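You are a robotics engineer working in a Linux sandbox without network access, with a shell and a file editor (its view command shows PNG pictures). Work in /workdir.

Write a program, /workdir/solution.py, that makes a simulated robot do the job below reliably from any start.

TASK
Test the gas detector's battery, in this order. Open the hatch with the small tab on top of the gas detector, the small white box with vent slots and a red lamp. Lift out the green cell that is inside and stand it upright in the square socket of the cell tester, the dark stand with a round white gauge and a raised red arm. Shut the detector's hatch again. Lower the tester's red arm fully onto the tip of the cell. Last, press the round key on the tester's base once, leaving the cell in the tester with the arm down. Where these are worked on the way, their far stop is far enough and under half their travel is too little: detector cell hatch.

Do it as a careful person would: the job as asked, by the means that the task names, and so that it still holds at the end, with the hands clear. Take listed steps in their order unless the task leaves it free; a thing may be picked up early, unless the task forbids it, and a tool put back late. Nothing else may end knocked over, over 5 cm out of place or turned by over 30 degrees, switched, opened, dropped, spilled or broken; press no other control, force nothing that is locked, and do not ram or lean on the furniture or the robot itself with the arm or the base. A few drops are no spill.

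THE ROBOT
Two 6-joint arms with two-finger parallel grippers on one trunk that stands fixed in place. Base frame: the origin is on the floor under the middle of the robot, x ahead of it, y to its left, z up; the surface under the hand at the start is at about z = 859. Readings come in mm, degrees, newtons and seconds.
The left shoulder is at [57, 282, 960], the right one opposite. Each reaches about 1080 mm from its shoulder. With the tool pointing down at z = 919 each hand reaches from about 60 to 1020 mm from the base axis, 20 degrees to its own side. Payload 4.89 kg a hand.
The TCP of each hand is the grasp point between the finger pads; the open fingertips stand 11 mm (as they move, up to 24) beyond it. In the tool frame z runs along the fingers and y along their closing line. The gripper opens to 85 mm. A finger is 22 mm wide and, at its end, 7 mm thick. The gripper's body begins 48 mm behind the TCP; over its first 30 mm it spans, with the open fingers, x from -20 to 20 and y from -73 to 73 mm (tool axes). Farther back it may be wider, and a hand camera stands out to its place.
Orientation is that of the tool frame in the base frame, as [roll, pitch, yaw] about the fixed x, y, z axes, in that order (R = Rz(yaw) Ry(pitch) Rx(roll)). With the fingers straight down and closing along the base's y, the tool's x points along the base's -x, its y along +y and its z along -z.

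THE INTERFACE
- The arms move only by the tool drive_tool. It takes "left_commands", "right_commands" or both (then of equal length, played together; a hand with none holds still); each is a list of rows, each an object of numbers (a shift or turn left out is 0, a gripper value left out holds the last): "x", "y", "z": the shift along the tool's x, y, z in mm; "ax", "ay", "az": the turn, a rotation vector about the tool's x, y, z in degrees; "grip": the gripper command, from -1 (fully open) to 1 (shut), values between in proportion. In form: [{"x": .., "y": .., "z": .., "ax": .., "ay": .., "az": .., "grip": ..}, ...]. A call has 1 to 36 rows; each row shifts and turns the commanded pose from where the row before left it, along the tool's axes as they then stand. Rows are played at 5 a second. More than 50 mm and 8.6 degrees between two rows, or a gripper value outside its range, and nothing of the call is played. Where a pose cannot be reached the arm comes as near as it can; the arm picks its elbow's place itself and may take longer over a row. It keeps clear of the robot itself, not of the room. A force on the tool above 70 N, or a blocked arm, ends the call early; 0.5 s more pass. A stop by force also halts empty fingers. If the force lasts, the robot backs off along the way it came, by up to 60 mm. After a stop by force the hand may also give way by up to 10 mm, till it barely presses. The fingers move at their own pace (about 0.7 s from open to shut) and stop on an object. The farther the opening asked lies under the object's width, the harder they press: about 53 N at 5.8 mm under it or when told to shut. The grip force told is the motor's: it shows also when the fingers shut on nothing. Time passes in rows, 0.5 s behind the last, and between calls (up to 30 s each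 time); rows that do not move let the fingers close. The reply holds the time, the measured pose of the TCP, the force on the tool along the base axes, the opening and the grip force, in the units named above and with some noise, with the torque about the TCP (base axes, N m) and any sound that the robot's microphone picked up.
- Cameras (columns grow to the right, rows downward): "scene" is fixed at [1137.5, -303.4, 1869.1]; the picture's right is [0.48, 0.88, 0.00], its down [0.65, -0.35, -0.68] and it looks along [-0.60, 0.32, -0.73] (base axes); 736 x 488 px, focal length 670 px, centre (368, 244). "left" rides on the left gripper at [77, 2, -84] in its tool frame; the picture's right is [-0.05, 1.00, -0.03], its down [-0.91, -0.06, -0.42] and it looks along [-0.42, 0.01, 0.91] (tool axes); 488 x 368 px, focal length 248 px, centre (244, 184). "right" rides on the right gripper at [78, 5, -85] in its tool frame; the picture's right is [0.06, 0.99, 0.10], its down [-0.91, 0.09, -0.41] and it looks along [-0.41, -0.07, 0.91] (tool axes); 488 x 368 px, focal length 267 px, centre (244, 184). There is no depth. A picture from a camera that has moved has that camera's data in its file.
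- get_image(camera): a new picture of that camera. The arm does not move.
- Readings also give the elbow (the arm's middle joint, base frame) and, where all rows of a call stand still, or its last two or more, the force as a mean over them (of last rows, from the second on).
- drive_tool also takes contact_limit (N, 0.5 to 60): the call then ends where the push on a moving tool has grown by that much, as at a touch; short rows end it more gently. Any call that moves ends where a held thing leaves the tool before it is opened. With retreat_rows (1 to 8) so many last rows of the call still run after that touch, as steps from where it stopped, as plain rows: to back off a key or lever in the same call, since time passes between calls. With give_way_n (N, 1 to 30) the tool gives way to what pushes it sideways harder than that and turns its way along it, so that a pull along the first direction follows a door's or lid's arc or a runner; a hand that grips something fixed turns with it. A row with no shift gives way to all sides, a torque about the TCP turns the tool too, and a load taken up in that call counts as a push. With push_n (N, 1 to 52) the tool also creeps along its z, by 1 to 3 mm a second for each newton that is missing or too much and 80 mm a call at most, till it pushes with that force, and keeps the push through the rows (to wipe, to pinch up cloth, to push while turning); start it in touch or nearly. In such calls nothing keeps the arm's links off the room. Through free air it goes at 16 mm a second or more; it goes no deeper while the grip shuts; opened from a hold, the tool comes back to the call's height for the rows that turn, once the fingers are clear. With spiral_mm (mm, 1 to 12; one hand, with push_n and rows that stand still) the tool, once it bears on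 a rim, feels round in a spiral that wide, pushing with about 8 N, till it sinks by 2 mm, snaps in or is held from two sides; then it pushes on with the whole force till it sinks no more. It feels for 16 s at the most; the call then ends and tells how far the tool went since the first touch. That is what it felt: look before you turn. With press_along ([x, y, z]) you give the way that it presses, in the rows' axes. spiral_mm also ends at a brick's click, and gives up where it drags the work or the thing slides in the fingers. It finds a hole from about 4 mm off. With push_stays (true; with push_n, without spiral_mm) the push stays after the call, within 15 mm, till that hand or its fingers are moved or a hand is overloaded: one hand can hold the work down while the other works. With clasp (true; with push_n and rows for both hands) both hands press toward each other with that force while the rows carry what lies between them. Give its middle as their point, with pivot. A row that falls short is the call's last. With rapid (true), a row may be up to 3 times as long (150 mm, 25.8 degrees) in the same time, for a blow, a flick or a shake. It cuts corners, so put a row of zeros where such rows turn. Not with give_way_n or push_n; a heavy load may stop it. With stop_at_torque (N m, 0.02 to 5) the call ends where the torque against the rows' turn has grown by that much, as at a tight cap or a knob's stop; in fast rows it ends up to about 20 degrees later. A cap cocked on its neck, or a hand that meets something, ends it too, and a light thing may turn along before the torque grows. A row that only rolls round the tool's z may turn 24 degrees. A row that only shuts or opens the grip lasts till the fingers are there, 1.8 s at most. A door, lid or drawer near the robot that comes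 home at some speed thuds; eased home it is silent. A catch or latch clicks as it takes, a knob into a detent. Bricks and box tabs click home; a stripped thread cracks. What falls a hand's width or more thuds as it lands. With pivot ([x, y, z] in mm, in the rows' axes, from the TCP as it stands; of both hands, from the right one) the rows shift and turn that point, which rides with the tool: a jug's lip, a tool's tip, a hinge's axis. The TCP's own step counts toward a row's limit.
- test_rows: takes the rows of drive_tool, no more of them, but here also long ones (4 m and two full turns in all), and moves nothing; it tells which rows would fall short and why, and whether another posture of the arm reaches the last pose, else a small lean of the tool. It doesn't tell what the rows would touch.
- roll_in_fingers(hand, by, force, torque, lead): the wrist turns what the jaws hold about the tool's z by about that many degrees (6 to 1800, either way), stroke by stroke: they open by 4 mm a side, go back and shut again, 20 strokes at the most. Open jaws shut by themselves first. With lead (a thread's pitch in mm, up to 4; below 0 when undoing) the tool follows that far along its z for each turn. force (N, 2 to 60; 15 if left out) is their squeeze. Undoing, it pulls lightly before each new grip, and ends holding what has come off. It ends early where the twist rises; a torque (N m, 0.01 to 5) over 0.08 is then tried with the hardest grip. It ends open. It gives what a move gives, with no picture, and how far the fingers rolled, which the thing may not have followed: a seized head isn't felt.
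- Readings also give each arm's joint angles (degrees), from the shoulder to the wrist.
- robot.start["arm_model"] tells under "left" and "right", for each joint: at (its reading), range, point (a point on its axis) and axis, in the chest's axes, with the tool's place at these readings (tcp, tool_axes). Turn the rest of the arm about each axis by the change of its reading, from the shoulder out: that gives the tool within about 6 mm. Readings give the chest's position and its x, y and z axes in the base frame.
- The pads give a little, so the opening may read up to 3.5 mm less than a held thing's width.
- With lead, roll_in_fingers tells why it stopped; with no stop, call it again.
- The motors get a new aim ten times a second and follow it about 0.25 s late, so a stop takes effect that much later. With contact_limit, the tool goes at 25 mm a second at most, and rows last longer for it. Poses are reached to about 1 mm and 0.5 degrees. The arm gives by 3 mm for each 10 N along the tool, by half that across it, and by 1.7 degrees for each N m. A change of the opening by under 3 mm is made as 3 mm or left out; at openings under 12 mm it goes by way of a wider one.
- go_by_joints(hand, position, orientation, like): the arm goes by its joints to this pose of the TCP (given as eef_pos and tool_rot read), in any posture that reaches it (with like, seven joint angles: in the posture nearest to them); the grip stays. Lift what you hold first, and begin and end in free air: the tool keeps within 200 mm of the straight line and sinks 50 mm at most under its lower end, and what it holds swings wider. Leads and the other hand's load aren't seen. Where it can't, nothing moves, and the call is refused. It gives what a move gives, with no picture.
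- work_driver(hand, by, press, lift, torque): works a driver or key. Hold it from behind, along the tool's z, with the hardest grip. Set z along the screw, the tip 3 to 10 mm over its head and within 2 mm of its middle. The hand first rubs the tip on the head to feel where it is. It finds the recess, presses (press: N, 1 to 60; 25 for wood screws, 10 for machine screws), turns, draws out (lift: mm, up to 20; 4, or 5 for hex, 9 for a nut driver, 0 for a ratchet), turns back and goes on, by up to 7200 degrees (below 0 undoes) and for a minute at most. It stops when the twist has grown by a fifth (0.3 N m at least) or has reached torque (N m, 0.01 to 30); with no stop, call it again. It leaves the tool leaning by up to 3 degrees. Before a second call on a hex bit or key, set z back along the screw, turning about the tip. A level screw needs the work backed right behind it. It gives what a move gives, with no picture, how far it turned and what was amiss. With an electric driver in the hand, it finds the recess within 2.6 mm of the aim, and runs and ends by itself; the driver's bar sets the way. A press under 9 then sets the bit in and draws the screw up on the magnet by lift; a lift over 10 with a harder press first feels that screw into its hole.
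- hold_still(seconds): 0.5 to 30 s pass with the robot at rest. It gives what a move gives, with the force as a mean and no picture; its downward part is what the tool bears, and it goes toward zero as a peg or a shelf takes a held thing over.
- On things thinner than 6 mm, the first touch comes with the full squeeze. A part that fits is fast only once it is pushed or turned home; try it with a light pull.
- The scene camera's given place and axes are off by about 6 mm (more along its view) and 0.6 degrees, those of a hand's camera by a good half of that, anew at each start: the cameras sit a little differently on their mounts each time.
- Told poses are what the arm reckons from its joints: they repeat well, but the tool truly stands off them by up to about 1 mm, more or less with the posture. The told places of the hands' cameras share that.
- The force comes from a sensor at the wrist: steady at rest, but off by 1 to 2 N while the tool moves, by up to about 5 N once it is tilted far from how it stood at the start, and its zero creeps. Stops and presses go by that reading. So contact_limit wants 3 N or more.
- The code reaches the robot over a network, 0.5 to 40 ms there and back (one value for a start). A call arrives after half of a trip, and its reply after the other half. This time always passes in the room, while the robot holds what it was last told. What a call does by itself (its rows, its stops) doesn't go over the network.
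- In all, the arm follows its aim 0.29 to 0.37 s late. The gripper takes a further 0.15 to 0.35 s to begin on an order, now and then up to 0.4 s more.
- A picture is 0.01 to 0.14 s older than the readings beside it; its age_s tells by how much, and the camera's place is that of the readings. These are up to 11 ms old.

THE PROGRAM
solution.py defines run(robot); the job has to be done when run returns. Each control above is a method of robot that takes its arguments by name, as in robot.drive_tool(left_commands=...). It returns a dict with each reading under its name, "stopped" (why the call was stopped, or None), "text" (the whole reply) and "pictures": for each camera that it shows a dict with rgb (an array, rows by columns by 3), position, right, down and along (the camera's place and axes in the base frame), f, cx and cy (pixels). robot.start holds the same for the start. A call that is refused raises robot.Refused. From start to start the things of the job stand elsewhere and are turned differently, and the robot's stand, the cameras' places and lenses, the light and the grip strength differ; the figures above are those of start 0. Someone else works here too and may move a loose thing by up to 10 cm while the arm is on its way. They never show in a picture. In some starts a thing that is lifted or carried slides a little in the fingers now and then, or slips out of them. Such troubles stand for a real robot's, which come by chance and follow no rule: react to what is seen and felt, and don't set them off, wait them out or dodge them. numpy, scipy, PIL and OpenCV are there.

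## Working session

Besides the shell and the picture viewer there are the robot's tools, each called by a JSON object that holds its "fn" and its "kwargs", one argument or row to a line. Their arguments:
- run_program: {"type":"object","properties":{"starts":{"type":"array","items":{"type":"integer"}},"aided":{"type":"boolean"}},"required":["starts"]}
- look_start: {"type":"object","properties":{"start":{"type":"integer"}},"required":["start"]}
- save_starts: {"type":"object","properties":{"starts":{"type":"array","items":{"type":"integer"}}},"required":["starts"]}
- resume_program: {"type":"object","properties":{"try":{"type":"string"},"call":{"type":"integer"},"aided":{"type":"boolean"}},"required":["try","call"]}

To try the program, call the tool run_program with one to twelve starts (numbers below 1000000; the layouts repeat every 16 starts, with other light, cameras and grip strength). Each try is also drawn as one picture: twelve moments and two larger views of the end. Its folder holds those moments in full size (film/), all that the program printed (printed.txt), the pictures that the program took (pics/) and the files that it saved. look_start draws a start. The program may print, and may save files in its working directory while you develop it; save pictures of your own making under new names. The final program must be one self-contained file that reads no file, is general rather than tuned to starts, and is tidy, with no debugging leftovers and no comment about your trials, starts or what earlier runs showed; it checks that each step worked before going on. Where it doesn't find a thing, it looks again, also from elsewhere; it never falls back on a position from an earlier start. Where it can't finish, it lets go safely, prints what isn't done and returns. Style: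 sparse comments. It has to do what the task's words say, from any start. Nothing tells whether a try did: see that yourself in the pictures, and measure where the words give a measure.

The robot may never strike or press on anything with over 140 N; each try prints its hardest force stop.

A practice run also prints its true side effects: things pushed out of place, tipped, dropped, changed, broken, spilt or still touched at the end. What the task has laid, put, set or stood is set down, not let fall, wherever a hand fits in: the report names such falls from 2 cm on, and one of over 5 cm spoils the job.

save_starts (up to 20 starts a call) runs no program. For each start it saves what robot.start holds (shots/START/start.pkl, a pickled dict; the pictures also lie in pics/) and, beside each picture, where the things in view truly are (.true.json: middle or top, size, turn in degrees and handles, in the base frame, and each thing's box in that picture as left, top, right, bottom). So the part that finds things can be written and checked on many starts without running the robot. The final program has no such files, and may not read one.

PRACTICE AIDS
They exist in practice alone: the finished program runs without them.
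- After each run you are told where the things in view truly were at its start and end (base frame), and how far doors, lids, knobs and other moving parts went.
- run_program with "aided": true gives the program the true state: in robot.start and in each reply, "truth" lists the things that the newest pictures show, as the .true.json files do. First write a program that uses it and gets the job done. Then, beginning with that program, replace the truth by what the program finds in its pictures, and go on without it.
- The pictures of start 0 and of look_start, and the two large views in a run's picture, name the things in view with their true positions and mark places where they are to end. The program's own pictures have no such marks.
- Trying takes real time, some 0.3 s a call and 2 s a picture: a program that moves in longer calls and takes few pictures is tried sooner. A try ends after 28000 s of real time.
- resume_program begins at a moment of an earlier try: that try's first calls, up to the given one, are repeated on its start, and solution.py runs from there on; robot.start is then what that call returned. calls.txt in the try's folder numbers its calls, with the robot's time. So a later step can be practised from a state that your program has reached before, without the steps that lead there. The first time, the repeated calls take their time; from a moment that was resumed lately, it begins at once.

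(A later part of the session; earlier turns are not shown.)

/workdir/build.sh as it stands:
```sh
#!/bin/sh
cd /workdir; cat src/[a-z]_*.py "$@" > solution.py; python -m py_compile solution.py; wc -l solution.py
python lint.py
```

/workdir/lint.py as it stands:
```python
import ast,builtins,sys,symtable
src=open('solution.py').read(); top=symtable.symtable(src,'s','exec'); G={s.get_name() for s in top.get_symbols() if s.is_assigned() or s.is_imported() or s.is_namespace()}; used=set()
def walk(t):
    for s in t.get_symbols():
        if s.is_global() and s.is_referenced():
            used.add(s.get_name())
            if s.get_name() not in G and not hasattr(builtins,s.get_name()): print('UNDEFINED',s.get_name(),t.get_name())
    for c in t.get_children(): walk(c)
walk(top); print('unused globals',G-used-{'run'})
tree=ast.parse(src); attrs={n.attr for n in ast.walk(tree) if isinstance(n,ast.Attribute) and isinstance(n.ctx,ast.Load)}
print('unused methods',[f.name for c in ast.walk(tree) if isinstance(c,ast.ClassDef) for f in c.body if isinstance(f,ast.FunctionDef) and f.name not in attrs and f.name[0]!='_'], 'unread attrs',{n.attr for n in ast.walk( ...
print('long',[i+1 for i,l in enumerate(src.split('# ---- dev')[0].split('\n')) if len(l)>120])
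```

```bash
cd /workdir && ./lg 024_start15 | head -330
```

```text
   pic 0 
   pic 1 find_things/find_tester
   pic 2 find_things/find_tester
1.8 find_things/find_tester  L p[399.3 480.0 1212.7] F[-0.5 0.7 0.5] w85.1 g0.0 |   E[-0.7 -0.   0.2]0.3
3.1 find_things/find_tester/survey  R p[420.5 -199.7 1212.2] F[0.6 0.0 0.0] w85.1 g0.1 |   E[ 0.5  0.3 -0.3]0.2
   pic 3 find_things/find_tester/survey
5.9 find_things/find_tester/survey  R p[480.1 59.2 1212.4] F[0.0 -0.5 0.0] w85.1 g0.1 |   E[ 0.1 -0.8 -0.1]0.0
   pic 4 find_things/find_tester/survey
   search cell tester -> 0.61 (4.2s)
12.8 find_things/find_tester/look/travel  R p[493.5 -33.6 1056.6] F[0.2 0.2 -0.3] w85.1 g0.2 |   E[-0.   0.6  0.1]0.1
   pic 5 find_things/find_tester/look
14.9 find_things/find_tester/look/travel  R p[437.6 -45.0 1042.8] F[0.4 -0.1 0.3] w85.1 g0.0 |   E[0.3 0.7 0.9]0.2
   pic 6 find_things/find_tester/look
17.5 find_things/find_tester/look/travel  R p[480.1 -69.4 1052.2] F[-0.4 0.2 0.1] w85.1 g0.1 |   E[0.1 0.2 0.6]0.3
   pic 7 find_things/find_tester/look
   follow cell tester -> 0.65 (1.9s)
   search gas detector -> 0.54 (16.2s)
39.0 find_things/look/travel  R p[390.0 155.4 1041.6] F[-0.4 -0.8 -0.2] w85.1 g0.1 |   E[0.5 1.2 0.1]0.4
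   pic 8 find_things/look
41.1 find_things/look/travel  R p[437.1 152.9 1055.4] F[-0.6 0.2 0.0] w85.1 g0.1 |   E[0.7 0.5 0.1]0.2
   pic 9 find_things/look
43.3 find_things/look/travel  R p[454.6 105.1 1042.1] F[-0.2 -0.1 -0.2] w85.1 g0.0 |   E[0.6 0.6 0.6]0.1
   pic 10 find_things/look
   search gas detector -> 0.61 (3.8s)
   follow gas detector -> 0.61 (1.2s)
50.6 open_hatch/take_hold/unlatch/travel  R p[415.8 49.3 1029.9] F[0.1 0.2 0.3] w85.1 g0.0 |   E[0.4 0.5 0.6]0.1
54.1 open_hatch/take_hold/unlatch  L p[448.0 168.0 1033.1] F[-0.5 0.1 0.6] w85.1 g0.1 |   E[0.  0.5 0. ]0.2
   pic 11 open_hatch/take_hold/unlatch/glance
55.4 open_hatch/take_hold/unlatch  L p[447.5 168.4 982.9] F[-1.2 -0.3 0.9] w70.3 g0.0 |   E[-0.5  0.9 -0.2]0.2
58.5 open_hatch/take_hold/unlatch/steady {cl5} L p[447.9 168.1 923.5] F[-1.0 0.5 2.0] w70.3 g0.0 |   E[-0.1  0.6  0.4]0.1
60.8 open_hatch/take_hold/unlatch/steady  L p[447.9 168.1 922.6] F[-0.7 -0.3 1.1] w49.6 g41.9 |   E[-0.1  0.6 -0.5]0.1
62.5 open_hatch/take_hold/unlatch  R p[425.6 83.1 984.8] F[-0.1 -0.5 -0.2] w36.4 g0.0 |   E[0.9 0.6 0.5]0.3
64.3 open_hatch/take_hold/unlatch {cl5} R p[427.8 92.6 960.1] F[-0.2 -0.6 0.2] w36.4 g0.3 |   E[0.5 0.5 0.8]0.3
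65.9 open_hatch/take_hold/unlatch/pull_tab  R p[427.5 92.7 960.2] F[-1.6 -1.0 0.0] w18.5 g43.1 |   E[0.2 0.6 0.9]0.3
66.8 open_hatch/take_hold/unlatch/pull_tab  L p[448.1 167.9 922.8] F[-1.0 -1.2 2.9] w49.6 g41.5 ; R p[427.5 93.0 960.3] F[-0.8 0.5 -4.0] w18.5 g42.6 |   E[0.1 0.4 1.1]0.7 [ 0.2  0.9 -1. ]0.4
67.7 open_hatch/take_hold/unlatch/pull_tab  L p[448.7 167.5 922.7] F[-1.5 1.0 10.9] w49.6 g41.9 ; R p[427.8 92.6 960.2] F[0.9 -0.9 -10.7] w18.5 g42.9 |   E[0.7 0.  3.5]0.9 [ 0.5  0.5 -3.1]0.6
68.6 open_hatch/take_hold/unlatch/pull_tab  L p[448.8 167.3 922.8] F[-1.0 0.6 16.6] w49.6 g41.7 ; R p[427.8 92.5 960.4] F[0.6 -1.7 -14.5] w18.5 g42.5 |   E[ 0.8 -0.2  6. ]1.5 [ 0.5  0.4 -4.9]0.6
69.4 open_hatch/take_hold/unlatch/pull_tab  L p[449.1 167.3 923.1] F[-1.5 1.1 22.5] w49.6 g42.2 ; R p[428.0 92.6 961.8] F[1.3 -1.4 -19.8] w18.5 g42.7 |   E[ 1.1 -0.2  8.3]2.0 [ 0.7  0.5 -5.5]0.9
70.3 open_hatch/take_hold/unlatch/pull_tab  L p[449.4 167.5 923.4] F[-2.5 1.8 27.0] w49.6 g41.5 ; R p[428.2 92.9 962.6] F[1.5 -0.8 -22.6] w18.5 g43.3 |   E[ 1.4  0.  10.6]2.1 [ 0.9  0.8 -6.7]1.0
71.2 open_hatch/take_hold/unlatch/pull_tab  L p[449.8 167.6 923.5] F[-3.1 2.8 31.8] w49.3 g41.4 ; R p[428.4 92.8 963.8] F[2.8 -1.2 -25.4] w18.5 g42.5 |   E[ 1.8  0.1 12.2]1.8 [ 1.1  0.7 -7.5]1.1
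72.0 open_hatch/take_hold/unlatch/pull_tab  L p[449.7 167.7 923.7] F[-0.9 2.2 34.1] w49.3 g41.4 ; R p[428.4 92.8 964.7] F[1.8 -0.8 -26.7] w18.5 g42.9 |   E[ 1.7  0.2 13.4]2.1 [ 1.1  0.7 -8.6]1.1
72.9 open_hatch/take_hold/unlatch/pull_tab  L p[449.8 167.5 923.8] F[-4.3 2.8 38.2] w49.3 g41.3 ; R p[428.4 92.4 966.6] F[3.4 0.1 -27.8] w18.5 g42.8 |   E[ 1.8  0.  14.2]2.1 [ 1.1  0.3 -8.7]1.1
73.8 open_hatch/take_hold/unlatch/pull_tab  L p[449.9 167.5 924.2] F[-4.1 3.5 38.1] w49.3 g41.4 ; R p[428.3 93.2 968.1] F[4.4 -1.2 -27.7] w18.5 g43.1 |   E[ 1.9  0.  14.3]2.2 [ 1.   1.1 -9.2]1.1
74.8 open_hatch/take_hold/unlatch/pull_tab  L p[450.0 167.3 925.1] F[-4.6 1.3 38.6] w49.6 g41.7 ; R p[428.3 92.6 970.1] F[3.7 -0.3 -28.7] w18.5 g42.8 |   E[ 2.  -0.2 14.8]2.3 [ 1.   0.5 -9.2]0.8
75.7 open_hatch/take_hold/unlatch/pull_tab  L p[450.2 167.4 925.3] F[-3.9 4.6 39.9] w49.6 g42.1 ; R p[428.4 93.0 971.2] F[2.4 -2.0 -30.8] w18.5 g42.5 |   E[ 2.2 -0.1 14.9]2.7 [  1.1   0.9 -10.1]0.8
76.5 open_hatch/take_hold/unlatch/pull_tab  L p[450.0 166.5 925.7] F[-3.7 2.7 39.5] w49.6 g42.3 ; R p[428.4 92.7 972.5] F[2.6 -1.8 -31.2] w18.5 g42.7 |   E[ 2.  -1.  15.6]3.1 [  1.1   0.6 -10.8]0.9
77.4 open_hatch/take_hold/unlatch/pull_tab  L p[449.8 166.2 926.0] F[-3.5 -0.4 44.0] w49.6 g42.2 ; R p[428.1 92.2 973.4] F[4.2 2.1 -34.9] w18.5 g42.6 |   E[ 1.8 -1.3 16.5]3.2 [  0.8   0.1 -11.9]0.8
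78.3 open_hatch/take_hold/unlatch/pull_tab  L p[449.8 166.5 926.3] F[-2.9 0.7 44.1] w49.6 g41.7 ; R p[428.5 92.5 974.3] F[4.1 1.1 -36.4] w18.5 g42.7 |   E[ 1.8 -1.  17.4]3.5 [  1.2   0.4 -13. ]1.0
79.1 open_hatch/take_hold/unlatch/pull_tab  L p[449.9 166.6 926.7] F[-5.2 3.0 49.2] w49.6 g41.0 ; R p[428.6 92.8 975.5] F[3.8 -0.2 -37.9] w18.5 g42.7 |   E[ 1.9 -0.9 18.9]3.6 [  1.3   0.7 -13.8]1.2
80.0 open_hatch/take_hold/unlatch/pull_tab  L p[449.9 166.3 927.3] F[-5.7 1.3 49.8] w49.6 g41.7 ; R p[428.0 92.4 977.0] F[4.7 0.9 -39.1] w18.5 g43.0 |   E[ 1.9 -1.2 19.4]3.4 [  0.7   0.3 -14.3]1.3
80.9 open_hatch/take_hold/unlatch/pull_tab  L p[450.1 166.4 927.8] F[-5.5 2.0 50.1] w49.6 g41.5 ; R p[428.4 92.9 978.1] F[4.5 0.6 -40.8] w18.5 g43.3 |   E[ 2.1 -1.1 20. ]3.7 [  1.1   0.8 -15.2]1.5
81.8 open_hatch/take_hold/unlatch/pull_tab  L p[450.2 166.2 928.2] F[-7.2 1.7 54.7] w49.6 g42.1 ; R p[428.2 92.1 979.1] F[4.9 0.9 -43.0] w18.5 g42.9 |   E[ 2.2 -1.3 21.2]3.5 [  0.9  -0.  -16.2]1.6
82.7 open_hatch/take_hold/unlatch/pull_tab  L p[450.3 166.5 928.7] F[-7.2 2.6 53.2] w50.1 g41.5 ; R p[428.3 92.8 980.6] F[6.1 -0.1 -43.0] w18.5 g42.8 |   E[ 2.3 -1.  21.7]3.7 [  1.    0.7 -16.7]1.8
83.5 open_hatch/take_hold/unlatch/pull_tab  L p[450.3 165.6 929.1] F[-6.9 1.0 55.8] w50.1 g41.3 ; R p[428.7 92.3 982.1] F[6.5 2.0 -44.1] w18.5 g42.5 |   E[ 2.3 -1.9 22.7]3.7 [  1.4   0.2 -17.2]1.8
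84.4 open_hatch/take_hold/unlatch/pull_tab  L p[450.3 165.8 929.4] F[-7.4 1.2 58.7] w50.1 g41.7 ; R p[428.4 92.6 983.4] F[6.3 2.3 -45.6] w18.5 g43.1 |   E[ 2.3 -1.7 23.1]3.8 [  1.1   0.5 -17.9]1.8
85.3 open_hatch/take_hold/unlatch/pull_tab  L p[450.2 165.8 930.2] F[-6.0 0.9 59.0] w50.4 g41.6 ; R p[428.4 92.7 985.2] F[5.5 2.4 -46.1] w18.5 g42.9 |   E[ 2.2 -1.7 23.6]4.0 [  1.1   0.6 -18.1]1.8
86.1 open_hatch/take_hold/unlatch/pull_tab  L p[450.3 165.8 930.3] F[-8.1 -0.1 60.1] w50.4 g41.7 ; R p[428.5 92.5 987.3] F[7.8 3.4 -46.5] w18.5 g42.7 |   E[ 2.3 -1.7 23.4]3.7 [  1.2   0.4 -18. ]1.7
87.0 open_hatch/take_hold/unlatch/pull_tab  L p[450.5 166.3 930.4] F[0.6 1.0 4.1] w50.7 g41.8 ; R p[429.0 93.0 987.8] F[-0.9 -1.2 -2.2] w18.5 g42.5 |   E[0.2 0.5 0.1]0.2 [0.5 0.5 0.5]0.2
88.7 open_hatch/take_hold/unlatch  R p[429.0 92.6 986.7] F[0.6 -0.5 0.6] w36.4 g0.5 |   E[ 0.5  0.1 -0.6]0.3
89.8 open_hatch/take_hold/unlatch  R p[415.8 48.1 1027.9] F[-0.4 0.1 -0.6] w36.4 g0.0 |   E[ 0.4 -0.7 -1.4]0.1
90.7 open_hatch/take_hold/unlatch/let_go {cl4} L p[450.3 165.9 930.2] F[-0.8 -0.8 1.6] w50.7 g41.7 |  TOUCH E[0. 0. 0.]0.0
92.4 open_hatch/take_hold/unlatch/let_go  L p[450.3 165.9 930.3] F[-1.1 -0.3 0.7] w85.1 g0.1 |   E[0.  0.  0.1]0.0
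93.5 open_hatch/take_hold/unlatch/let_go  L p[450.1 171.5 1005.0] F[-0.1 0.0 0.7] w85.1 g0.0 |   E[-0.6 -0.  -0.1]0.0
95.8 open_hatch/take_hold/hold_rear  L p[468.0 241.7 961.9] F[-1.1 -1.4 -0.2] w74.5 g0.0 |   E[-0.3  0.1  0.3]0.1
99.0 open_hatch/take_hold/hold_rear/steady {cl5} L p[455.7 197.6 915.7] F[-1.3 -0.6 0.0] w74.5 g0.0 |   E[-0.5  0.3  0. ]0.1
101.3 open_hatch/take_hold/hold_rear/steady  L p[455.8 197.6 916.0] F[-0.8 -0.5 0.3] w47.3 g42.7 |   E[-0.4  0.3  0.3]0.1
103.7 open_hatch/hatch_angle/track/look/travel  R p[409.2 134.1 1051.1] F[0.1 -0.3 -0.1] w85.1 g0.0 |   E[-0.3 -0.1  0.4]0.1
   pic 12 open_hatch/hatch_angle/track/look
105.8 open_hatch/hatch_angle/track/look/travel  R p[423.5 90.7 1041.3] F[0.1 0.0 -0.2] w85.1 g0.1 |   E[-0.1 -0.1  0.3]0.2
   pic 13 open_hatch/hatch_angle/track/look
   follow gas detector -> 0.54 (1.1s)
108.7 open_hatch/take_hold/let_go  L p[455.9 197.5 916.0] F[-0.9 -0.6 -0.2] w85.1 g0.1 |   E[-0.3  0.2  0.3]0.2
109.8 open_hatch/take_hold/let_go  L p[469.7 249.5 969.1] F[-0.6 -1.7 -0.7] w85.1 g0.0 |   E[-0.3  0.7  0.3]0.3
112.3 open_hatch/take_hold/let_go  L p[399.7 480.7 1073.0] F[-0.4 -1.6 0.0] w85.1 g0.0 |   E[-0.3  0.7 -0.2]0.1
113.5 open_hatch/take_hold/unlatch/travel  R p[414.9 47.9 1030.1] F[0.2 0.1 0.1] w85.1 g0.1 |   E[-0.2  0.8  0.2]0.3
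115.8 open_hatch/take_hold/unlatch  L p[447.1 166.1 1033.5] F[-0.4 -0.4 0.6] w85.1 g0.0 |   E[ 0.  -0.   0.4]0.2
   pic 14 open_hatch/take_hold/unlatch/glance
117.0 open_hatch/take_hold/unlatch  L p[447.3 166.0 983.0] F[-0.8 -1.2 1.8] w70.0 g0.1 |   E[ 0.2 -0.1 -0.1]0.1
120.1 open_hatch/take_hold/unlatch/steady {cl5} L p[447.5 166.0 923.8] F[-0.8 -0.8 1.1] w70.0 g0.0 |   E[ 0.4 -0.1  0.7]0.1
122.4 open_hatch/take_hold/unlatch/steady  L p[447.5 166.1 923.9] F[-0.4 -0.5 1.0] w48.4 g42.0 |   E[ 0.4 -0.   0.8]0.1
124.2 open_hatch/take_hold/unlatch  R p[423.6 81.0 984.6] F[-0.2 -0.6 0.3] w36.4 g0.1 |   E[-0.6  0.1 -0.3]0.3
125.9 open_hatch/take_hold/unlatch {cl5} R p[426.5 90.6 959.5] F[-0.4 -0.3 0.5] w36.4 g0.1 |   E[-0.3  0.  -0.4]0.3
127.6 open_hatch/take_hold/unlatch/pull_tab  R p[426.5 90.6 959.5] F[0.7 -0.5 1.4] w18.5 g42.8 |   E[-0.3  0.  -0.4]0.4
128.5 open_hatch/take_hold/unlatch/pull_tab  L p[447.5 165.9 924.1] F[-1.0 -1.6 3.5] w48.4 g41.7 ; R p[426.7 90.7 960.5] F[0.9 0.8 -3.9] w18.5 g42.8 |   E[ 0.4 -0.2  1.9]0.6 [-0.1  0.1 -1.4]0.4
129.4 open_hatch/take_hold/unlatch/pull_tab  L p[447.7 165.6 924.1] F[-1.5 0.3 8.1] w48.4 g42.5 ; R p[426.8 90.5 960.5] F[0.5 -1.9 -7.5] w18.5 g42.7 |   E[ 0.6 -0.5  4.1]0.9 [ 0.  -0.1 -3.4]0.3
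130.3 open_hatch/take_hold/unlatch/pull_tab  L p[447.4 165.8 924.1] F[-3.0 0.9 13.9] w48.4 g42.1 ; R p[426.6 90.8 961.0] F[1.4 -2.5 -10.6] w18.5 g43.0 |   E[ 0.3 -0.3  6.1]1.7 [-0.2  0.2 -4.9]0.3
131.2 open_hatch/take_hold/unlatch/pull_tab  L p[447.6 165.7 924.4] F[-2.2 0.5 18.4] w48.4 g41.7 ; R p[426.5 90.7 961.9] F[2.1 -0.2 -17.8] w18.5 g42.3 |   E[ 0.5 -0.4  7.7]2.1 [-0.3  0.1 -6. ]0.3
132.1 open_hatch/take_hold/unlatch/pull_tab  L p[448.2 165.8 924.4] F[-3.6 2.6 26.0] w48.4 g41.8 ; R p[427.2 90.6 962.1] F[2.9 -2.2 -20.5] w18.5 g42.7 |   E[ 1.1 -0.3 10.3]2.0 [ 0.4  0.  -7.8]0.4
132.9 open_hatch/take_hold/unlatch/pull_tab  L p[448.4 166.0 924.6] F[-4.6 2.9 29.0] w48.4 g42.1 ; R p[427.3 91.0 963.4] F[4.2 -1.4 -23.3] w18.5 g42.8 |   E[ 1.3 -0.1 11.4]2.2 [ 0.5  0.4 -8.5]0.8
133.8 open_hatch/take_hold/unlatch/pull_tab  L p[448.6 165.6 924.9] F[-5.8 1.8 33.3] w48.4 g41.7 ; R p[427.1 90.4 964.8] F[4.8 0.8 -24.6] w18.5 g42.6 |   E[ 1.5 -0.5 12.8]1.8 [ 0.3 -0.2 -9.1]0.8
134.7 open_hatch/take_hold/unlatch/pull_tab  L p[448.7 166.1 925.5] F[-5.1 3.3 33.1] w48.4 g42.1 ; R p[427.3 90.8 966.2] F[5.4 -0.5 -25.4] w18.5 g43.0 |   E[ 1.6 -0.  13.5]2.0 [ 0.5  0.2 -9.7]0.9
135.6 open_hatch/take_hold/unlatch/pull_tab  L p[448.8 165.6 925.9] F[-4.4 0.5 37.1] w48.4 g41.9 ; R p[427.3 90.6 967.9] F[4.8 1.6 -26.2] w18.5 g42.1 |   E[ 1.7 -0.5 14.3]2.2 [  0.5   0.  -10. ]0.8
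136.4 open_hatch/take_hold/unlatch/pull_tab  L p[448.7 165.8 926.2] F[-4.7 0.3 36.1] w48.4 g41.8 ; R p[427.3 90.9 969.3] F[5.2 1.7 -27.9] w18.5 g42.6 |   E[ 1.6 -0.3 14. ]2.6 [  0.5   0.3 -10.6]0.8
137.3 open_hatch/take_hold/unlatch/pull_tab  L p[448.4 165.3 926.5] F[-5.7 1.7 37.2] w48.4 g41.8 ; R p[427.0 90.8 970.4] F[4.7 -1.0 -29.2] w18.5 g42.9 |   E[ 1.3 -0.8 14.7]2.9 [  0.2   0.2 -11.5]0.9
138.2 open_hatch/take_hold/unlatch/pull_tab  L p[448.6 165.1 926.6] F[-5.9 2.4 39.0] w48.4 g41.9 ; R p[427.3 90.6 970.9] F[4.7 -0.6 -31.5] w18.5 g43.2 |   E[ 1.5 -1.  15.3]3.1 [  0.5   0.  -13. ]0.9
139.1 open_hatch/take_hold/unlatch/pull_tab  L p[448.5 164.8 927.0] F[-7.2 2.4 41.6] w48.4 g42.1 ; R p[427.0 90.3 972.1] F[5.7 -1.5 -33.1] w18.5 g43.1 |   E[ 1.4 -1.3 16.6]3.1 [  0.2  -0.3 -13.8]1.1
139.9 open_hatch/take_hold/unlatch/pull_tab  L p[448.8 164.4 927.5] F[-8.0 0.4 45.6] w48.4 g42.2 ; R p[427.5 90.1 973.2] F[6.6 0.3 -35.0] w18.5 g42.6 |   E[ 1.7 -1.7 17.7]3.3 [  0.7  -0.5 -14.7]1.2
140.8 open_hatch/take_hold/unlatch/pull_tab  L p[448.7 164.7 927.7] F[-7.6 -0.1 46.2] w48.4 g42.2 ; R p[427.1 90.5 973.7] F[7.1 1.4 -36.5] w18.5 g43.3 |   E[ 1.6 -1.4 17.8]3.5 [  0.3  -0.1 -16.2]1.3
141.7 open_hatch/take_hold/unlatch/pull_tab  L p[448.8 164.7 928.3] F[-6.7 -1.2 46.1] w48.4 g42.1 ; R p[427.2 90.5 975.5] F[6.3 2.9 -37.7] w18.5 g42.0 |   E[ 1.7 -1.4 18.8]3.5 [  0.4  -0.1 -16.4]1.4
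142.6 open_hatch/take_hold/unlatch/pull_tab  L p[448.6 164.3 928.8] F[-9.5 -0.8 50.3] w48.7 g42.7 ; R p[426.8 90.0 976.9] F[8.5 2.2 -39.3] w18.5 g42.8 |   E[ 1.5 -1.8 20.1]3.7 [  0.   -0.6 -17. ]1.4
143.4 open_hatch/take_hold/unlatch/pull_tab  L p[448.8 164.3 929.3] F[-8.5 -0.5 51.3] w48.7 g42.0 ; R p[427.1 90.2 977.9] F[7.6 2.3 -41.3] w18.5 g42.6 |   E[ 1.7 -1.8 20.7]3.9 [  0.3  -0.4 -18. ]1.6
144.3 open_hatch/take_hold/unlatch/pull_tab  L p[448.9 164.3 930.1] F[-9.4 -0.5 55.4] w48.7 g42.0 ; R p[427.0 90.1 980.2] F[9.0 3.5 -42.0] w18.5 g43.1 |   E[ 1.8 -1.8 21.9]3.4 [  0.2  -0.5 -17.7]1.5
145.2 open_hatch/take_hold/unlatch/pull_tab  L p[449.2 164.3 930.4] F[-8.1 -1.0 53.8] w49.3 g41.5 ; R p[427.3 90.3 981.2] F[7.5 4.0 -42.1] w18.5 g43.0 |   E[ 2.1 -1.8 21.6]3.5 [  0.5  -0.3 -18.7]1.6
146.1 open_hatch/take_hold/unlatch/pull_tab  L p[449.4 163.7 931.0] F[-9.2 -1.3 55.6] w49.3 g42.8 ; R p[427.2 90.2 983.7] F[9.4 4.0 -42.9] w18.5 g42.8 |   E[ 2.3 -2.4 22.1]3.6 [  0.4  -0.4 -18.2]1.5
147.0 open_hatch/take_hold/unlatch/pull_tab  L p[449.5 163.9 931.5] F[-9.2 -0.7 56.4] w49.3 g42.1 ; R p[427.1 90.6 985.1] F[9.4 3.8 -43.8] w18.5 g43.3 |   E[ 2.4 -2.2 22.2]3.8 [  0.3   0.  -18.8]1.6
147.8 open_hatch/take_hold/unlatch/pull_tab  L p[449.4 163.5 932.1] F[-7.7 -2.3 56.2] w49.6 g41.8 ; R p[427.4 90.0 987.0] F[8.6 5.4 -43.1] w18.5 g42.5 |   E[ 2.3 -2.6 22.5]3.8 [  0.6  -0.6 -18.9]1.5
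148.7 open_hatch/take_hold/unlatch/pull_tab  L p[449.4 163.5 932.2] F[0.1 -1.5 0.2] w49.6 g41.4 ; R p[427.6 89.9 986.9] F[-0.7 1.3 -1.4] w18.5 g42.6 |   E[0.  0.  0.1]0.2 [ 0.2 -0.1 -0.1]0.3
150.4 open_hatch/take_hold/unlatch  R p[426.7 89.4 986.0] F[0.0 -0.1 -0.1] w36.1 g0.1 |   E[-0.7 -0.6 -1. ]0.2
151.5 open_hatch/take_hold/unlatch  R p[414.5 46.5 1027.9] F[-0.3 -0.3 -0.1] w36.1 g0.0 |   E[-0.6 -0.6 -2. ]0.2
152.5 open_hatch/take_hold/unlatch/let_go {cl4} L p[449.3 163.8 932.1] F[0.0 -0.4 1.6] w49.6 g41.9 |  TOUCH E[0. 0. 0.]0.0
154.6 open_hatch/take_hold/unlatch/let_go  L p[449.2 163.8 932.2] F[-0.6 0.1 1.3] w85.1 g0.1 |   E[-0.1  0.   0.1]0.0
< truncated lines 112-130 >
...e_hold/unlatch  R p[424.9 77.0 984.7] F[-0.1 -0.7 0.0] w36.4 g0.0 |   E[-0.5 -0.2 -0.1]0.2
188.9 open_hatch/take_hold/unlatch {cl5} R p[427.9 87.3 959.9] F[0.1 -0.4 0.6] w36.4 g0.0 |   E[0.1 0.5 0.1]0.2
190.6 open_hatch/take_hold/unlatch/pull_tab  R p[427.7 87.3 960.0] F[-1.5 -0.1 0.4] w18.5 g43.0 |   E[-0.1  0.5  0.2]0.2
191.5 open_hatch/take_hold/unlatch/pull_tab  L p[447.3 162.4 923.2] F[-0.7 0.6 7.4] w48.7 g41.6 ; R p[427.7 87.2 960.1] F[-0.8 -1.8 -4.1] w18.5 g42.5 |   E[ 0.4 -0.3  1.9]0.7 [-0.1  0.4 -1.7]0.4
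192.4 open_hatch/take_hold/unlatch/pull_tab  L p[447.2 162.4 923.7] F[-0.6 0.3 8.5] w48.7 g41.6 ; R p[427.7 87.0 960.6] F[0.1 -1.1 -9.7] w18.5 g42.8 |   E[ 0.3 -0.3  3.6]1.3 [-0.1  0.2 -3.2]0.4
193.2 open_hatch/take_hold/unlatch/pull_tab  L p[447.4 162.3 923.6] F[-1.3 0.5 13.6] w48.7 g40.5 ; R p[427.9 87.0 960.8] F[-0.6 -1.2 -15.0] w18.5 g42.4 |   E[ 0.5 -0.4  6.5]1.8 [ 0.1  0.2 -5. ]0.5
194.1 open_hatch/take_hold/unlatch/pull_tab  L p[447.9 162.0 923.9] F[-3.6 2.1 23.1] w48.7 g41.3 ; R p[428.1 86.9 961.4] F[1.5 -2.4 -18.1] w18.5 g42.5 |   E[ 1.  -0.7  9.8]2.2 [ 0.3  0.1 -6.4]0.7
195.0 open_hatch/take_hold/unlatch/pull_tab  L p[448.3 161.9 923.9] F[-3.6 2.6 28.4] w48.7 g41.2 ; R p[428.6 86.4 962.2] F[2.0 -1.2 -22.4] w18.5 g42.4 |   E[ 1.4 -0.8 11.1]1.9 [ 0.8 -0.4 -7.6]0.8
195.9 open_hatch/take_hold/unlatch/pull_tab  L p[448.3 162.4 924.1] F[-3.6 1.8 30.6] w48.7 g41.4 ; R p[428.3 87.3 963.0] F[2.8 -1.2 -23.7] w18.5 g42.4 |   E[ 1.4 -0.3 12.5]2.3 [ 0.5  0.5 -8.8]1.0
196.8 open_hatch/take_hold/unlatch/pull_tab  L p[448.4 161.9 924.3] F[-3.7 1.4 33.5] w48.7 g41.4 ; R p[428.3 86.4 964.6] F[3.4 -0.5 -25.0] w18.5 g42.5 |   E[ 1.5 -0.8 13.7]1.8 [ 0.5 -0.4 -9.2]1.0
197.7 open_hatch/take_hold/unlatch/pull_tab  L p[448.7 161.8 924.6] F[-5.7 2.6 35.8] w48.7 g41.9 ; R p[428.3 86.6 966.4] F[5.3 -0.1 -27.0] w18.5 g42.1 |   E[ 1.8 -0.9 14.4]2.0 [ 0.5 -0.2 -9.4]1.0
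198.6 open_hatch/take_hold/unlatch/pull_tab  L p[448.9 162.0 924.9] F[-3.7 1.7 38.9] w48.7 g41.8 ; R p[428.6 87.1 967.1] F[4.7 1.1 -29.1] w18.5 g42.7 |   E[ 2.  -0.7 15.1]2.3 [  0.8   0.3 -10.7]0.9
199.5 open_hatch/take_hold/unlatch/pull_tab  L p[448.6 161.4 925.5] F[-3.9 2.4 38.6] w48.7 g41.8 ; R p[428.2 86.5 968.7] F[3.9 -1.4 -30.0] w18.5 g42.4 |   E[ 1.7 -1.3 15.9]2.5 [  0.4  -0.3 -11.1]1.0
200.3 open_hatch/take_hold/unlatch/pull_tab  L p[448.6 161.7 925.7] F[-5.7 3.4 40.6] w48.7 g42.1 ; R p[428.0 86.6 969.3] F[4.4 -1.5 -31.4] w18.5 g43.0 |   E[ 1.7 -1.  16.8]2.7 [  0.2  -0.2 -12.5]1.1
201.2 open_hatch/take_hold/unlatch/pull_tab  L p[448.7 161.4 926.0] F[-7.3 2.0 43.1] w48.7 g41.7 ; R p[428.0 86.4 969.8] F[6.6 0.8 -34.3] w18.5 g42.6 |   E[ 1.8 -1.3 17.6]3.0 [  0.2  -0.4 -14. ]1.1
202.1 open_hatch/take_hold/unlatch/pull_tab  L p[448.9 160.7 926.3] F[-6.7 3.0 46.0] w48.7 g42.1 ; R p[428.5 86.2 971.4] F[5.8 -0.7 -35.9] w18.5 g43.1 |   E[ 2.  -2.  18.8]3.2 [  0.7  -0.6 -14.4]1.3
202.9 open_hatch/take_hold/unlatch/pull_tab  L p[448.8 160.5 926.6] F[-5.6 2.1 48.1] w48.7 g41.8 ; R p[428.2 86.3 972.1] F[5.6 -0.2 -38.0] w18.5 g42.7 |   E[ 1.9 -2.2 19.5]3.7 [  0.4  -0.5 -15.7]1.4
203.8 open_hatch/take_hold/unlatch/pull_tab  L p[448.8 160.8 927.0] F[-7.5 1.4 50.9] w48.7 g42.5 ; R p[428.1 86.4 973.3] F[7.2 1.3 -40.3] w18.5 g42.8 |   E[ 1.9 -1.9 20.5]3.8 [  0.3  -0.4 -16.5]1.5
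204.7 open_hatch/take_hold/unlatch/pull_tab  L p[449.0 160.3 927.4] F[-6.5 3.5 53.4] w48.7 g42.1 ; R p[427.9 85.9 974.5] F[6.2 0.1 -42.1] w18.5 g43.1 |   E[ 2.1 -2.4 21.4]3.6 [  0.1  -0.9 -17.3]1.6
205.6 open_hatch/take_hold/unlatch/pull_tab  L p[448.8 160.2 928.0] F[-7.1 2.9 54.4] w49.3 g41.8 ; R p[427.9 86.1 976.6] F[7.2 0.9 -42.6] w18.5 g42.7 |   E[ 1.9 -2.5 22.4]3.7 [  0.1  -0.7 -17.2]1.6
206.7 open_hatch/take_hold/unlatch/pull_tab  L p[448.7 159.9 926.3] F[-9.4 -16.1 48.7] w50.1 g42.0 ; R p[429.3 87.7 999.9] F[9.9 12.1 -9.7] w18.5 g42.2 |   E[ 1.8 -2.8 20.9]1.8 [1.5 0.9 4.1]0.8
207.9 open_hatch/take_hold/unlatch/pull_tab  L p[447.3 160.1 923.5] F[-0.3 -0.1 -1.1] w49.6 g41.9 ; R p[429.0 86.4 1005.2] F[-0.4 -0.1 -0.3] w0.0 g34.6 |  stopped in row 1 (right hand): the held thing left the tool; the commanded pose is now the measur
209.6 open_hatch/take_hold/unlatch  R p[429.2 86.5 1004.4] F[0.1 -0.1 -0.3] w36.1 g0.0 |   E[ 0.2  0.1 -0.8]0.0
210.6 open_hatch/take_hold/unlatch  R p[416.7 42.9 1028.8] F[-0.2 0.1 0.1] w36.1 g0.0 |   E[-0.1 -0.3 -1. ]0.2
212.3 open_hatch/take_hold/unlatch/let_go  L p[448.3 160.5 924.1] F[-0.6 -0.8 0.9] w85.1 g0.0 |   E[1.  0.4 0.6]0.0
213.4 open_hatch/take_hold/unlatch/let_go  L p[448.6 163.7 999.8] F[0.2 -0.9 0.2] w85.1 g0.1 |   E[ 0.8 -0.2  0.8]0.0
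215.7 open_hatch/take_hold/hold_rear  L p[466.1 237.0 962.5] F[-1.0 -1.9 0.1] w74.5 g0.0 |   E[ 0.5 -0.3  0.9]0.3
218.9 open_hatch/take_hold/hold_rear/steady {cl5} L p[454.9 192.6 917.0] F[-1.1 -1.1 -0.3] w74.5 g0.1 |   E[ 0.5 -0.1  1.3]0.3
221.2 open_hatch/take_hold/hold_rear/steady  L p[454.9 192.6 917.1] F[-1.0 -1.1 -0.1] w47.6 g42.6 |   E[ 0.5 -0.1  1.4]0.3
223.7 open_hatch/hatch_angle/track/look/travel  R p[408.4 128.6 1050.4] F[-0.2 -0.6 -0.1] w85.1 g0.2 |   E[-0.8  0.  -0.3]0.1
   pic 18 open_hatch/hatch_angle/track/look
225.8 open_hatch/hatch_angle/track/look/travel  R p[423.5 86.0 1040.8] F[0.2 -0.2 -0.1] w85.1 g0.0 |   E[-0.6  0.5 -0.2]0.2
   pic 19 open_hatch/hatch_angle/track/look
   follow gas detector -> 0.55 (1.0s)
228.7 open_hatch/swing/travel  R p[425.1 88.9 1048.1] F[0.1 -0.2 -0.6] w36.4 g0.0 |   E[-0.9 -0.1 -0.6]0.1
229.6 open_hatch/swing  R p[428.1 96.4 1023.4] F[-0.2 -0.5 0.7] w36.4 g0.0 |   E[ 0.   0.1 -1.1]0.1
231.1 open_hatch/swing {cl5} R p[430.2 106.6 1006.6] F[-0.3 -0.2 0.6] w36.4 g0.2 |   E[-0.6  0.4 -0.7]0.1
232.7 open_hatch/swing  R p[430.5 106.0 1007.1] F[-0.5 -1.1 2.9] w18.8 g16.2 |   E[-0.3 -0.2 -0.2]0.2
235.6 open_hatch/swing  R p[444.6 156.0 1010.9] F[-1.5 -4.1 3.6] w18.8 g17.0 |   E[-0.5 -1.1  1. ]0.3
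237.5 open_hatch/swing  R p[444.5 155.9 1010.9] F[-0.6 -0.7 0.1] w36.1 g0.1 |   E[-0.6 -1.2  1. ]0.3
238.4 open_hatch/swing  R p[444.5 155.9 1030.4] F[0.2 -0.2 -0.4] w36.1 g0.0 |   E[-0.  -0.  -0.5]0.3
240.9 open_hatch/hatch_angle/track/look/travel  R p[405.5 122.7 1049.8] F[0.2 0.0 -0.2] w85.1 g0.0 |   E[-0.7 -0.2 -0.9]0.3
   pic 20 open_hatch/hatch_angle/track/look
243.0 open_hatch/hatch_angle/track/look/travel  R p[419.7 79.2 1040.7] F[0.1 0.1 -0.2] w85.1 g0.1 |   E[-0.3 -0.3 -0.3]0.3
   pic 21 open_hatch/hatch_angle/track/look
   follow gas detector -> 0.54 (1.1s)
246.1 move_cell/take_cell/travel  R p[423.3 81.0 1033.8] F[-0.2 -0.4 0.5] w26.0 g0.0 |   E[-0.6  0.1 -0.8]0.3
247.2 move_cell/take_cell  R p[429.1 101.2 982.9] F[-0.6 -0.3 0.1] w26.0 g0.0 |   E[-0.3  0.4 -0.7]0.3
249.1 move_cell/take_cell {cl5} R p[431.6 111.8 954.8] F[0.0 -0.3 0.2] w26.0 g0.0 |   E[-0.8  0.2 -1. ]0.3
250.6 move_cell/take_cell  R p[431.6 111.8 954.9] F[0.0 0.1 0.2] w13.2 g42.9 |   E[-0.8  0.2 -0.9]0.3
252.4 move_cell/take_cell  R p[431.4 112.0 988.0] F[-0.3 0.2 -0.9] w13.2 g42.7 |   E[-0.2  0.2 -0.9]0.3
253.9 move_cell/take_cell  R p[423.9 83.2 1045.5] F[0.0 -0.5 -0.9] w13.2 g42.8 |   E[-0.5  0.5 -0.3]0.3
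256.4 move_cell/insert_cell/travel  R p[464.3 -32.0 1029.3] F[0.1 -0.3 0.6] w13.2 g42.4 |   E[-0.3  0.2 -0.5]0.2
   pic 22 move_cell/insert_cell/glance
257.7 move_cell/insert_cell  R p[464.6 -31.9 978.8] F[-0.2 -0.4 0.1] w13.2 g42.5 |   E[ 0.   0.3 -1. ]0.3
   pic 23 move_cell/insert_cell
260.3 move_cell/insert_cell {cl4} R p[464.7 -31.3 940.1] F[-0.1 -0.5 0.6] w13.2 g42.5 |  TOUCH E[0. 0. 0.]0.0
261.5 move_cell/insert_cell  R p[464.7 -31.4 940.1] F[-0.4 -0.4 0.2] w17.9 g0.1 |   E[ 0.  -0.1  0. ]0.0
262.8 move_cell/insert_cell  R p[464.9 -32.9 1049.8] F[-0.4 -0.7 -0.3] w17.9 g0.0 |   E[ 0.3 -0.7 -0. ]0.1
264.9 move_cell/track/look/travel  R p[468.1 -63.5 1045.6] F[0.1 0.2 0.0] w85.1 g0.1 |   E[ 0.1 -1.  -0.4]0.5
   pic 24 move_cell/track/look
266.9 move_cell/track/look/travel  R p[436.0 -43.9 1038.3] F[0.1 -0.4 0.0] w85.1 g0.0 |   E[-0.3 -0.7  0. ]0.6
   pic 25 move_cell/track/look
   follow cell tester -> 0.6 (1.4s)
   area  -> 40.99 (0.0s)
   area  -> 74.45 (0.0s)
269.8 shut_hatch/track/look/travel  R p[406.0 122.6 1051.0] F[0.2 -0.6 -0.1] w85.1 g0.1 |   E[-0.2 -0.1  0.3]0.4
   pic 26 shut_hatch/track/look
272.0 shut_hatch/track/look/travel  R p[420.2 78.1 1041.5] F[0.1 -0.1 -0.1] w85.1 g0.1 |   E[ 0.1 -1.2  0.5]0.5
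   pic 27 shut_hatch/track/look
   follow gas detector -> 0.54 (1.1s)
274.6 shut_hatch/swing/travel  R p[437.5 125.9 1046.4] F[-0.1 -0.7 -0.2] w36.4 g0.1 |   E[ 0.5 -1.   1.1]0.6
275.5 shut_hatch/swing  R p[444.4 154.5 1031.4] F[0.1 -0.8 -0.3] w36.4 g0.0 |   E[-0.3 -0.5  0.3]0.5
277.0 shut_hatch/swing {cl5} R p[444.9 154.3 1011.8] F[0.0 -0.3 0.5] w36.4 g0.0 |   E[ 0.2 -0.9  0.7]0.5
278.7 shut_hatch/swing  R p[444.6 154.4 1011.8] F[-0.6 -0.8 0.5] w18.8 g16.6 |   E[-0.1 -0.8  0.7]0.5
281.5 shut_hatch/swing  R p[432.4 108.2 1014.1] F[-1.4 -0.3 2.8] w18.8 g16.0 |   E[ 0.2 -1.3  1.5]0.5
283.0 shut_hatch/swing  R p[432.9 108.8 1012.8] F[-0.4 -0.3 0.3] w36.1 g0.0 |   E[ 0.7 -0.7  0.2]0.5
283.9 shut_hatch/swing  R p[429.7 99.2 1030.7] F[0.0 -0.1 -0.4] w36.1 g0.0 |   E[-0.7 -0.7  0.2]0.5
286.2 shut_hatch/hatch_angle/track/look/travel  R p[406.8 122.5 1051.6] F[0.2 -0.3 0.3] w85.1 g0.1 |   E[ 0.3 -0.2  0.9]0.2
   pic 28 shut_hatch/hatch_angle/track/look
288.3 shut_hatch/hatch_angle/track/look/travel  R p[420.4 78.7 1041.3] F[-0.1 0.1 -0.1] w85.1 g0.0 |   E[-0.1 -0.7  0.3]0.5
   pic 29 shut_hatch/hatch_angle/track/look
   follow gas detector -> 0.54 (1.1s)
291.2 shut_hatch/swing/travel  R p[423.4 77.5 1047.6] F[-0.4 -0.4 -0.4] w36.4 g0.1 |   E[-0.  -0.8  0.6]0.1
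292.1 shut_hatch/swing  R p[426.0 87.7 1024.8] F[-0.1 -0.4 0.2] w36.4 g0.0 |   E[-0.2 -0.4  0.7]0.1
293.5 shut_hatch/swing {cl5} R p[428.4 96.0 1007.0] F[-0.3 -0.5 0.4] w36.4 g0.0 |   E[-0.2 -0.9  0.7]0.1
295.2 shut_hatch/swing  R p[428.4 95.9 1007.0] F[-0.1 -0.8 0.5] w18.8 g16.5 |   E[-0.2 -1.   0.7]0.4
298.1 shut_hatch/swing  R p[423.5 79.9 972.7] F[0.5 -0.2 1.7] w18.8 g17.1 |   E[-0.5 -0.5  1. ]0.5
299.6 shut_hatch/swing  R p[423.5 79.8 972.7] F[-0.1 -0.4 0.6] w36.1 g0.1 |   E[-0.5 -0.6  1. ]0.5
300.4 shut_hatch/swing  R p[419.1 64.6 986.8] F[-0.3 -0.2 -0.3] w36.1 g0.0 |   E[-0.4 -0.7  0.9]0.5
302.9 shut_hatch/hatch_angle/track/look/travel  R p[406.4 122.3 1051.2] F[0.3 -0.6 -0.1] w85.1 g0.1 |   E[-0.1 -0.4  0.5]0.4
   pic 30 shut_hatch/hatch_angle/track/look
305.1 shut_hatch/hatch_angle/track/look/travel  R p[419.6 78.6 1041.8] F[0.0 0.0 0.1] w85.1 g0.0 |   E[-0.7 -0.7  0.8]0.5
   pic 31 shut_hatch/hatch_angle/track/look
   follow gas detector -> 0.56 (1.1s)
308.0 shut_hatch/press_hatch/travel  R p[429.0 98.1 1028.8] F[-0.1 -0.4 0.4] w0.0 g34.8 |   E[-0.3 -0.4  0.6]0.3
308.9 shut_hatch/press_hatch  R p[429.0 98.2 987.8] F[0.0 -0.4 0.5] w0.0 g35.0 |   E[-0.3 -0.4  0.7]0.3
310.2 shut_hatch/press_hatch {cl4} R p[428.9 98.3 981.1] F[-0.3 -0.5 1.1] w0.0 g33.5 |  TOUCH E[0. 0. 0.]0.0
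311.1 shut_hatch/press_hatch  R p[428.9 98.3 980.9] F[-0.9 -1.0 4.4] w0.0 g32.6 |   E[0.  0.  1.8]0.1
311.9 shut_hatch/press_hatch  R p[428.9 98.4 980.7] F[0.1 -1.1 7.7] w0.0 g32.6 |   E[0.  0.1 3.6]0.1
312.8 shut_hatch/press_hatch  R p[429.2 98.2 980.4] F[-1.6 -1.8 12.2] w0.0 g32.8 |   E[ 0.3 -0.1  5.3]0.2
313.7 shut_hatch/press_hatch  R p[429.2 98.3 980.2] F[-1.7 -1.9 15.9] w0.0 g33.3 |   E[0.3 0.  7.1]0.3
314.5 shut_hatch/press_hatch  R p[429.3 98.3 980.1] F[-2.5 -3.0 18.7] w0.0 g33.2 |   E[0.4 0.  9. ]0.3
315.4 shut_hatch/press_hatch  R p[429.2 98.2 979.9] F[-0.8 -0.9 22.0] w0.0 g32.8 |   E[ 0.3 -0.1 10.8]0.5
316.3 shut_hatch/press_hatch  R p[429.1 98.5 979.9] F[-3.2 -3.7 26.7] w0.0 g33.0 |   E[ 0.2  0.2 12.8]0.4
317.2 shut_hatch/press_hatch  R p[429.0 98.4 979.7] F[-2.1 -2.0 30.6] w0.0 g32.6 |   E[ 0.1  0.1 14.6]0.7
318.0 shut_hatch/press_hatch  R p[429.1 98.5 979.6] F[-4.4 -4.6 35.2] w0.0 g32.8 |   E[ 0.2  0.2 16.5]0.6
318.9 shut_hatch/press_hatch  R p[429.1 98.4 979.5] F[-2.8 -2.4 38.2] w0.0 g32.9 |   E[ 0.2  0.1 18.4]0.8
319.8 shut_hatch/press_hatch  R p[429.2 98.5 979.5] F[-5.5 -5.2 43.2] w0.0 g32.9 |   E[ 0.3  0.2 20.4]0.7
320.7 shut_hatch/press_hatch  R p[429.2 98.4 979.4] F[-4.9 -5.6 47.1] w0.0 g32.5 |   E[ 0.3  0.1 22.3]0.9
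321.5 shut_hatch/press_hatch  R p[429.2 98.5 979.2] F[-7.4 -7.7 51.8] w0.0 g32.8 |   E[ 0.3  0.2 24.1]0.9
322.4 shut_hatch/press_hatch  R p[429.4 98.3 976.9] F[-6.8 -7.0 50.5] w0.0 g33.0 | click  E[ 0.5  0.  23.8]0.9
323.9 shut_hatch/press_hatch  R p[429.2 98.2 1036.1] F[-0.2 -0.6 -0.3] w0.0 g34.7 |   E[-0.2 -0.1 -0.8]0.1
327.2 shut_hatch/hatch_angle/track/look/travel  R p[406.2 123.0 1050.2] F[0.2 -0.8 0.0] w85.1 g0.0 |   E[-0.4  0.5 -0.5]0.3
   pic 32 shut_hatch/hatch_angle/track/look
329.4 shut_hatch/hatch_angle/track/look/travel  R p[420.4 79.6 1040.2] F[-0.4 0.0 -0.1] w85.1 g0.1 |   E[-0.3  0.4 -0.8]0.3
   pic 33 shut_hatch/hatch_angle/track/look
   follow gas detector -> 0.54 (0.8s)
331.9 shut_hatch/let_go  L p[455.1 192.7 917.3] F[-0.3 -1.3 -0.7] w85.1 g0.1 |   E[0.1 0.  0.1]0.0
332.9 shut_hatch/let_go  L p[467.7 244.0 970.4] F[-1.4 -2.0 0.3] w85.1 g0.0 |   E[-0.3  0.  -0.1]0.1
335.4 shut_hatch/let_go  L p[399.5 480.1 1073.9] F[-1.8 -2.1 0.0] w85.1 g0.0 |   E[-0.5  0.1  0.7]0.1
337.7 lower_arm/sweep_arm/travel  R p[453.3 37.6 1038.7] F[-0.6 -0.6 0.1] w0.0 g34.6 |   E[-0.2  0.5 -0.6]0.3
   pic 34 lower_arm/sweep_arm/glance
340.6 lower_arm/sweep_arm {cl5} R p[452.9 37.2 988.3] F[0.1 -0.8 0.5] w0.0 g34.7 |   E[-0.6  0.1 -1. ]0.3
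345.0 lower_arm/sweep_arm  R p[468.3 -39.9 967.1] F[-0.5 -0.3 0.6] w0.0 g34.4 |   E[-0.3 -0.2 -0.1]0.2
345.9 lower_arm/sweep_arm  R p[468.3 -39.7 965.3] F[-0.1 -0.8 0.9] w0.0 g34.6 |   E[-0.3  0.   0.1]0.2
346.8 lower_arm/sweep_arm  R p[468.4 -39.8 963.5] F[0.2 -0.4 2.1] w0.0 g32.7 | click  E[-0.2 -0.1  0.3]0.2
347.6 lower_arm/sweep_arm  R p[468.4 -39.8 963.4] F[-0.3 -1.3 7.5] w0.0 g32.8 |   E[-0.2 -0.1  2.2]0.1
348.9 lower_arm/sweep_arm  R p[467.0 -40.0 1032.9] F[-0.2 -0.9 -0.5] w0.0 g34.3 |   E[-1.4 -0.2 -0.5]0.2
351.0 lower_arm/track/look/travel  R p[466.7 -61.9 1045.8] F[0.0 0.0 -0.4] w85.1 g0.0 |   E[-1.1  0.4 -0.2]0.3
   pic 35 lower_arm/track/look
353.0 lower_arm/track/look/travel  R p[435.1 -42.5 1038.1] F[0.0 -0.8 -0.3] w85.1 g0.0 |   E[-1.1  0.5 -0.2]0.3
   pic 36 lower_arm/track/look
   follow cell tester -> 0.59 (0.9s)
356.3 press_key/travel  R p[479.6 -79.2 1007.8] F[-0.2 -0.8 0.6] w0.0 g34.8 |   E[-0.9  0.3 -0.2]0.4
   pic 37 press_key/glance
357.6 press_key  R p[479.8 -79.8 927.2] F[-0.6 -0.7 0.2] w0.0 g34.4 |   E[-0.7 -0.3 -0.8]0.4
358.5 press_key  R p[479.7 -79.5 919.1] F[-0.5 -0.9 0.5] w0.0 g33.2 |   E[-0.8  0.  -0.9]0.4
359.4 press_key  R p[479.5 -79.7 918.4] F[-0.5 -0.2 0.7] w0.0 g32.8 | click  E[-1.  -0.2 -0.1]0.4
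360.3 press_key  R p[479.6 -79.6 917.0] F[-0.5 -0.2 2.9] w0.0 g32.7 |   E[-0.9 -0.1  0. ]0.4
361.1 press_key  R p[479.6 -79.6 916.9] F[-0.8 -0.1 5.4] w0.0 g32.7 |   E[-0.9 -0.1  1.4]0.4
362.0 press_key  R p[479.6 -79.6 916.8] F[-0.8 -0.4 7.6] w0.0 g32.6 |   E[-0.9 -0.1  2.8]0.4
363.7 press_key  R p[478.9 -79.6 1036.4] F[-0.5 -0.4 -0.5] w0.0 g34.8 |   E[-0.7  0.  -0.4]0.2
```

```bash
cd /workdir && cat dev/e8.py | head -80; ./build.sh dev/wrap.py
```

```text
def grip_for(w):
    return float(np.clip(1 - 2 * w / 85.0, -1, 1))

def lean(d, a):
    a = np.radians(a)
    return tool_axes(-np.sin(a) * d - np.cos(a) * UP, np.cos(a) * d - np.sin(a) * UP)

def run(robot):
    st = dict(robot.start)
    T = truths(st, {})
    L, H = Hand(robot, "left", st), Hand(robot, "right", st)
    z0 = (L.p[2] + H.p[2]) / 2
    L.go([400, 190, z0 + 30]); L.snap(); truths(st, T)
    det = T["gas detector"]
    s = det["size"][0] / 110
    A = turn(UP, det["yaw"])
    O = np.array(det["centre"][:2] + [det["foot_top_z"][0]])
    W = lambda *p: O + A @ (s * np.array(p, float))
    ex, ey = A[:, 0], A[:, 1]
    R = lean(-ex, 40)
    p = W(7, 0, 84) - 11 * R[:, 0] - 24 * R[:, 2]
    L.go(p + 80 * UP, R, grip=grip_for(28)); L.snap()
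    L.go(p + 8 * UP, R)
    LF0 = L.F
    L.go(p - 5 * UP, R, step=2, contact_limit=5); print("touch", L.p - p); L.snap()
    d = turn(UP, -72) @ ex
    R = lean(d, 65)
    sy = np.sign(R[:, 1] @ -ex)
    C = W(55, 0, 78) + 2 * ex - 7 * UP
    p = C - R @ [-11, 8 * sy, 24]
    print(robot.test_rows(right_commands=H.rows([(p + 100 * UP + 40 * d, R), (p + 40 * d, R), (p, R)], 400, 90))["text"])
    H.go(p + 100 * UP + 40 * d, R, grip=1)
    H.go(p + 40 * d, R); H.snap()
    H.go(p, R, contact_limit=5); H.snap(); H.snap("scene"); print(H.p - p, H.read("joint angles"))
    F0 = H.F
    for k in range(22):
        lrow = dict(zip("xyz", L.R.T @ (-2.0 * UP + 0.8 * ex))) if k > 1 else {}
        hrow = dict(zip("xyz", H.R.T @ (1.5 * UP + 0.2 * ex)))
        r = robot.drive_tool(left_commands=[lrow], right_commands=[hrow]) if L.F[2] < 50 else robot.drive_tool(right_commands=[hrow]); st.update(r); truths(st, T)
        print((A.T @ (H.F - F0)).round(), (A.T @ (L.F - LF0)).round(), T["gas detector"]["tilt"], (A.T @ (np.array(T["gas detector"]["centre"]) - det["centre"])).round(), T["detector cell hatch"]["now"], r.get("heard", ""), r["stopped"] or "", end="| ")
        if T["detector cell hatch"]["now"] > 7 or r["stopped"]: break
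    print(H.read("width"), L.read("width")); L.snap(); H.snap(); H.snap("scene")
1038 solution.py
unused globals {'sys', 'CELL_LENGTH', 'gap'}
unused methods [] unread attrs {'results', 'merits'}
long []
```

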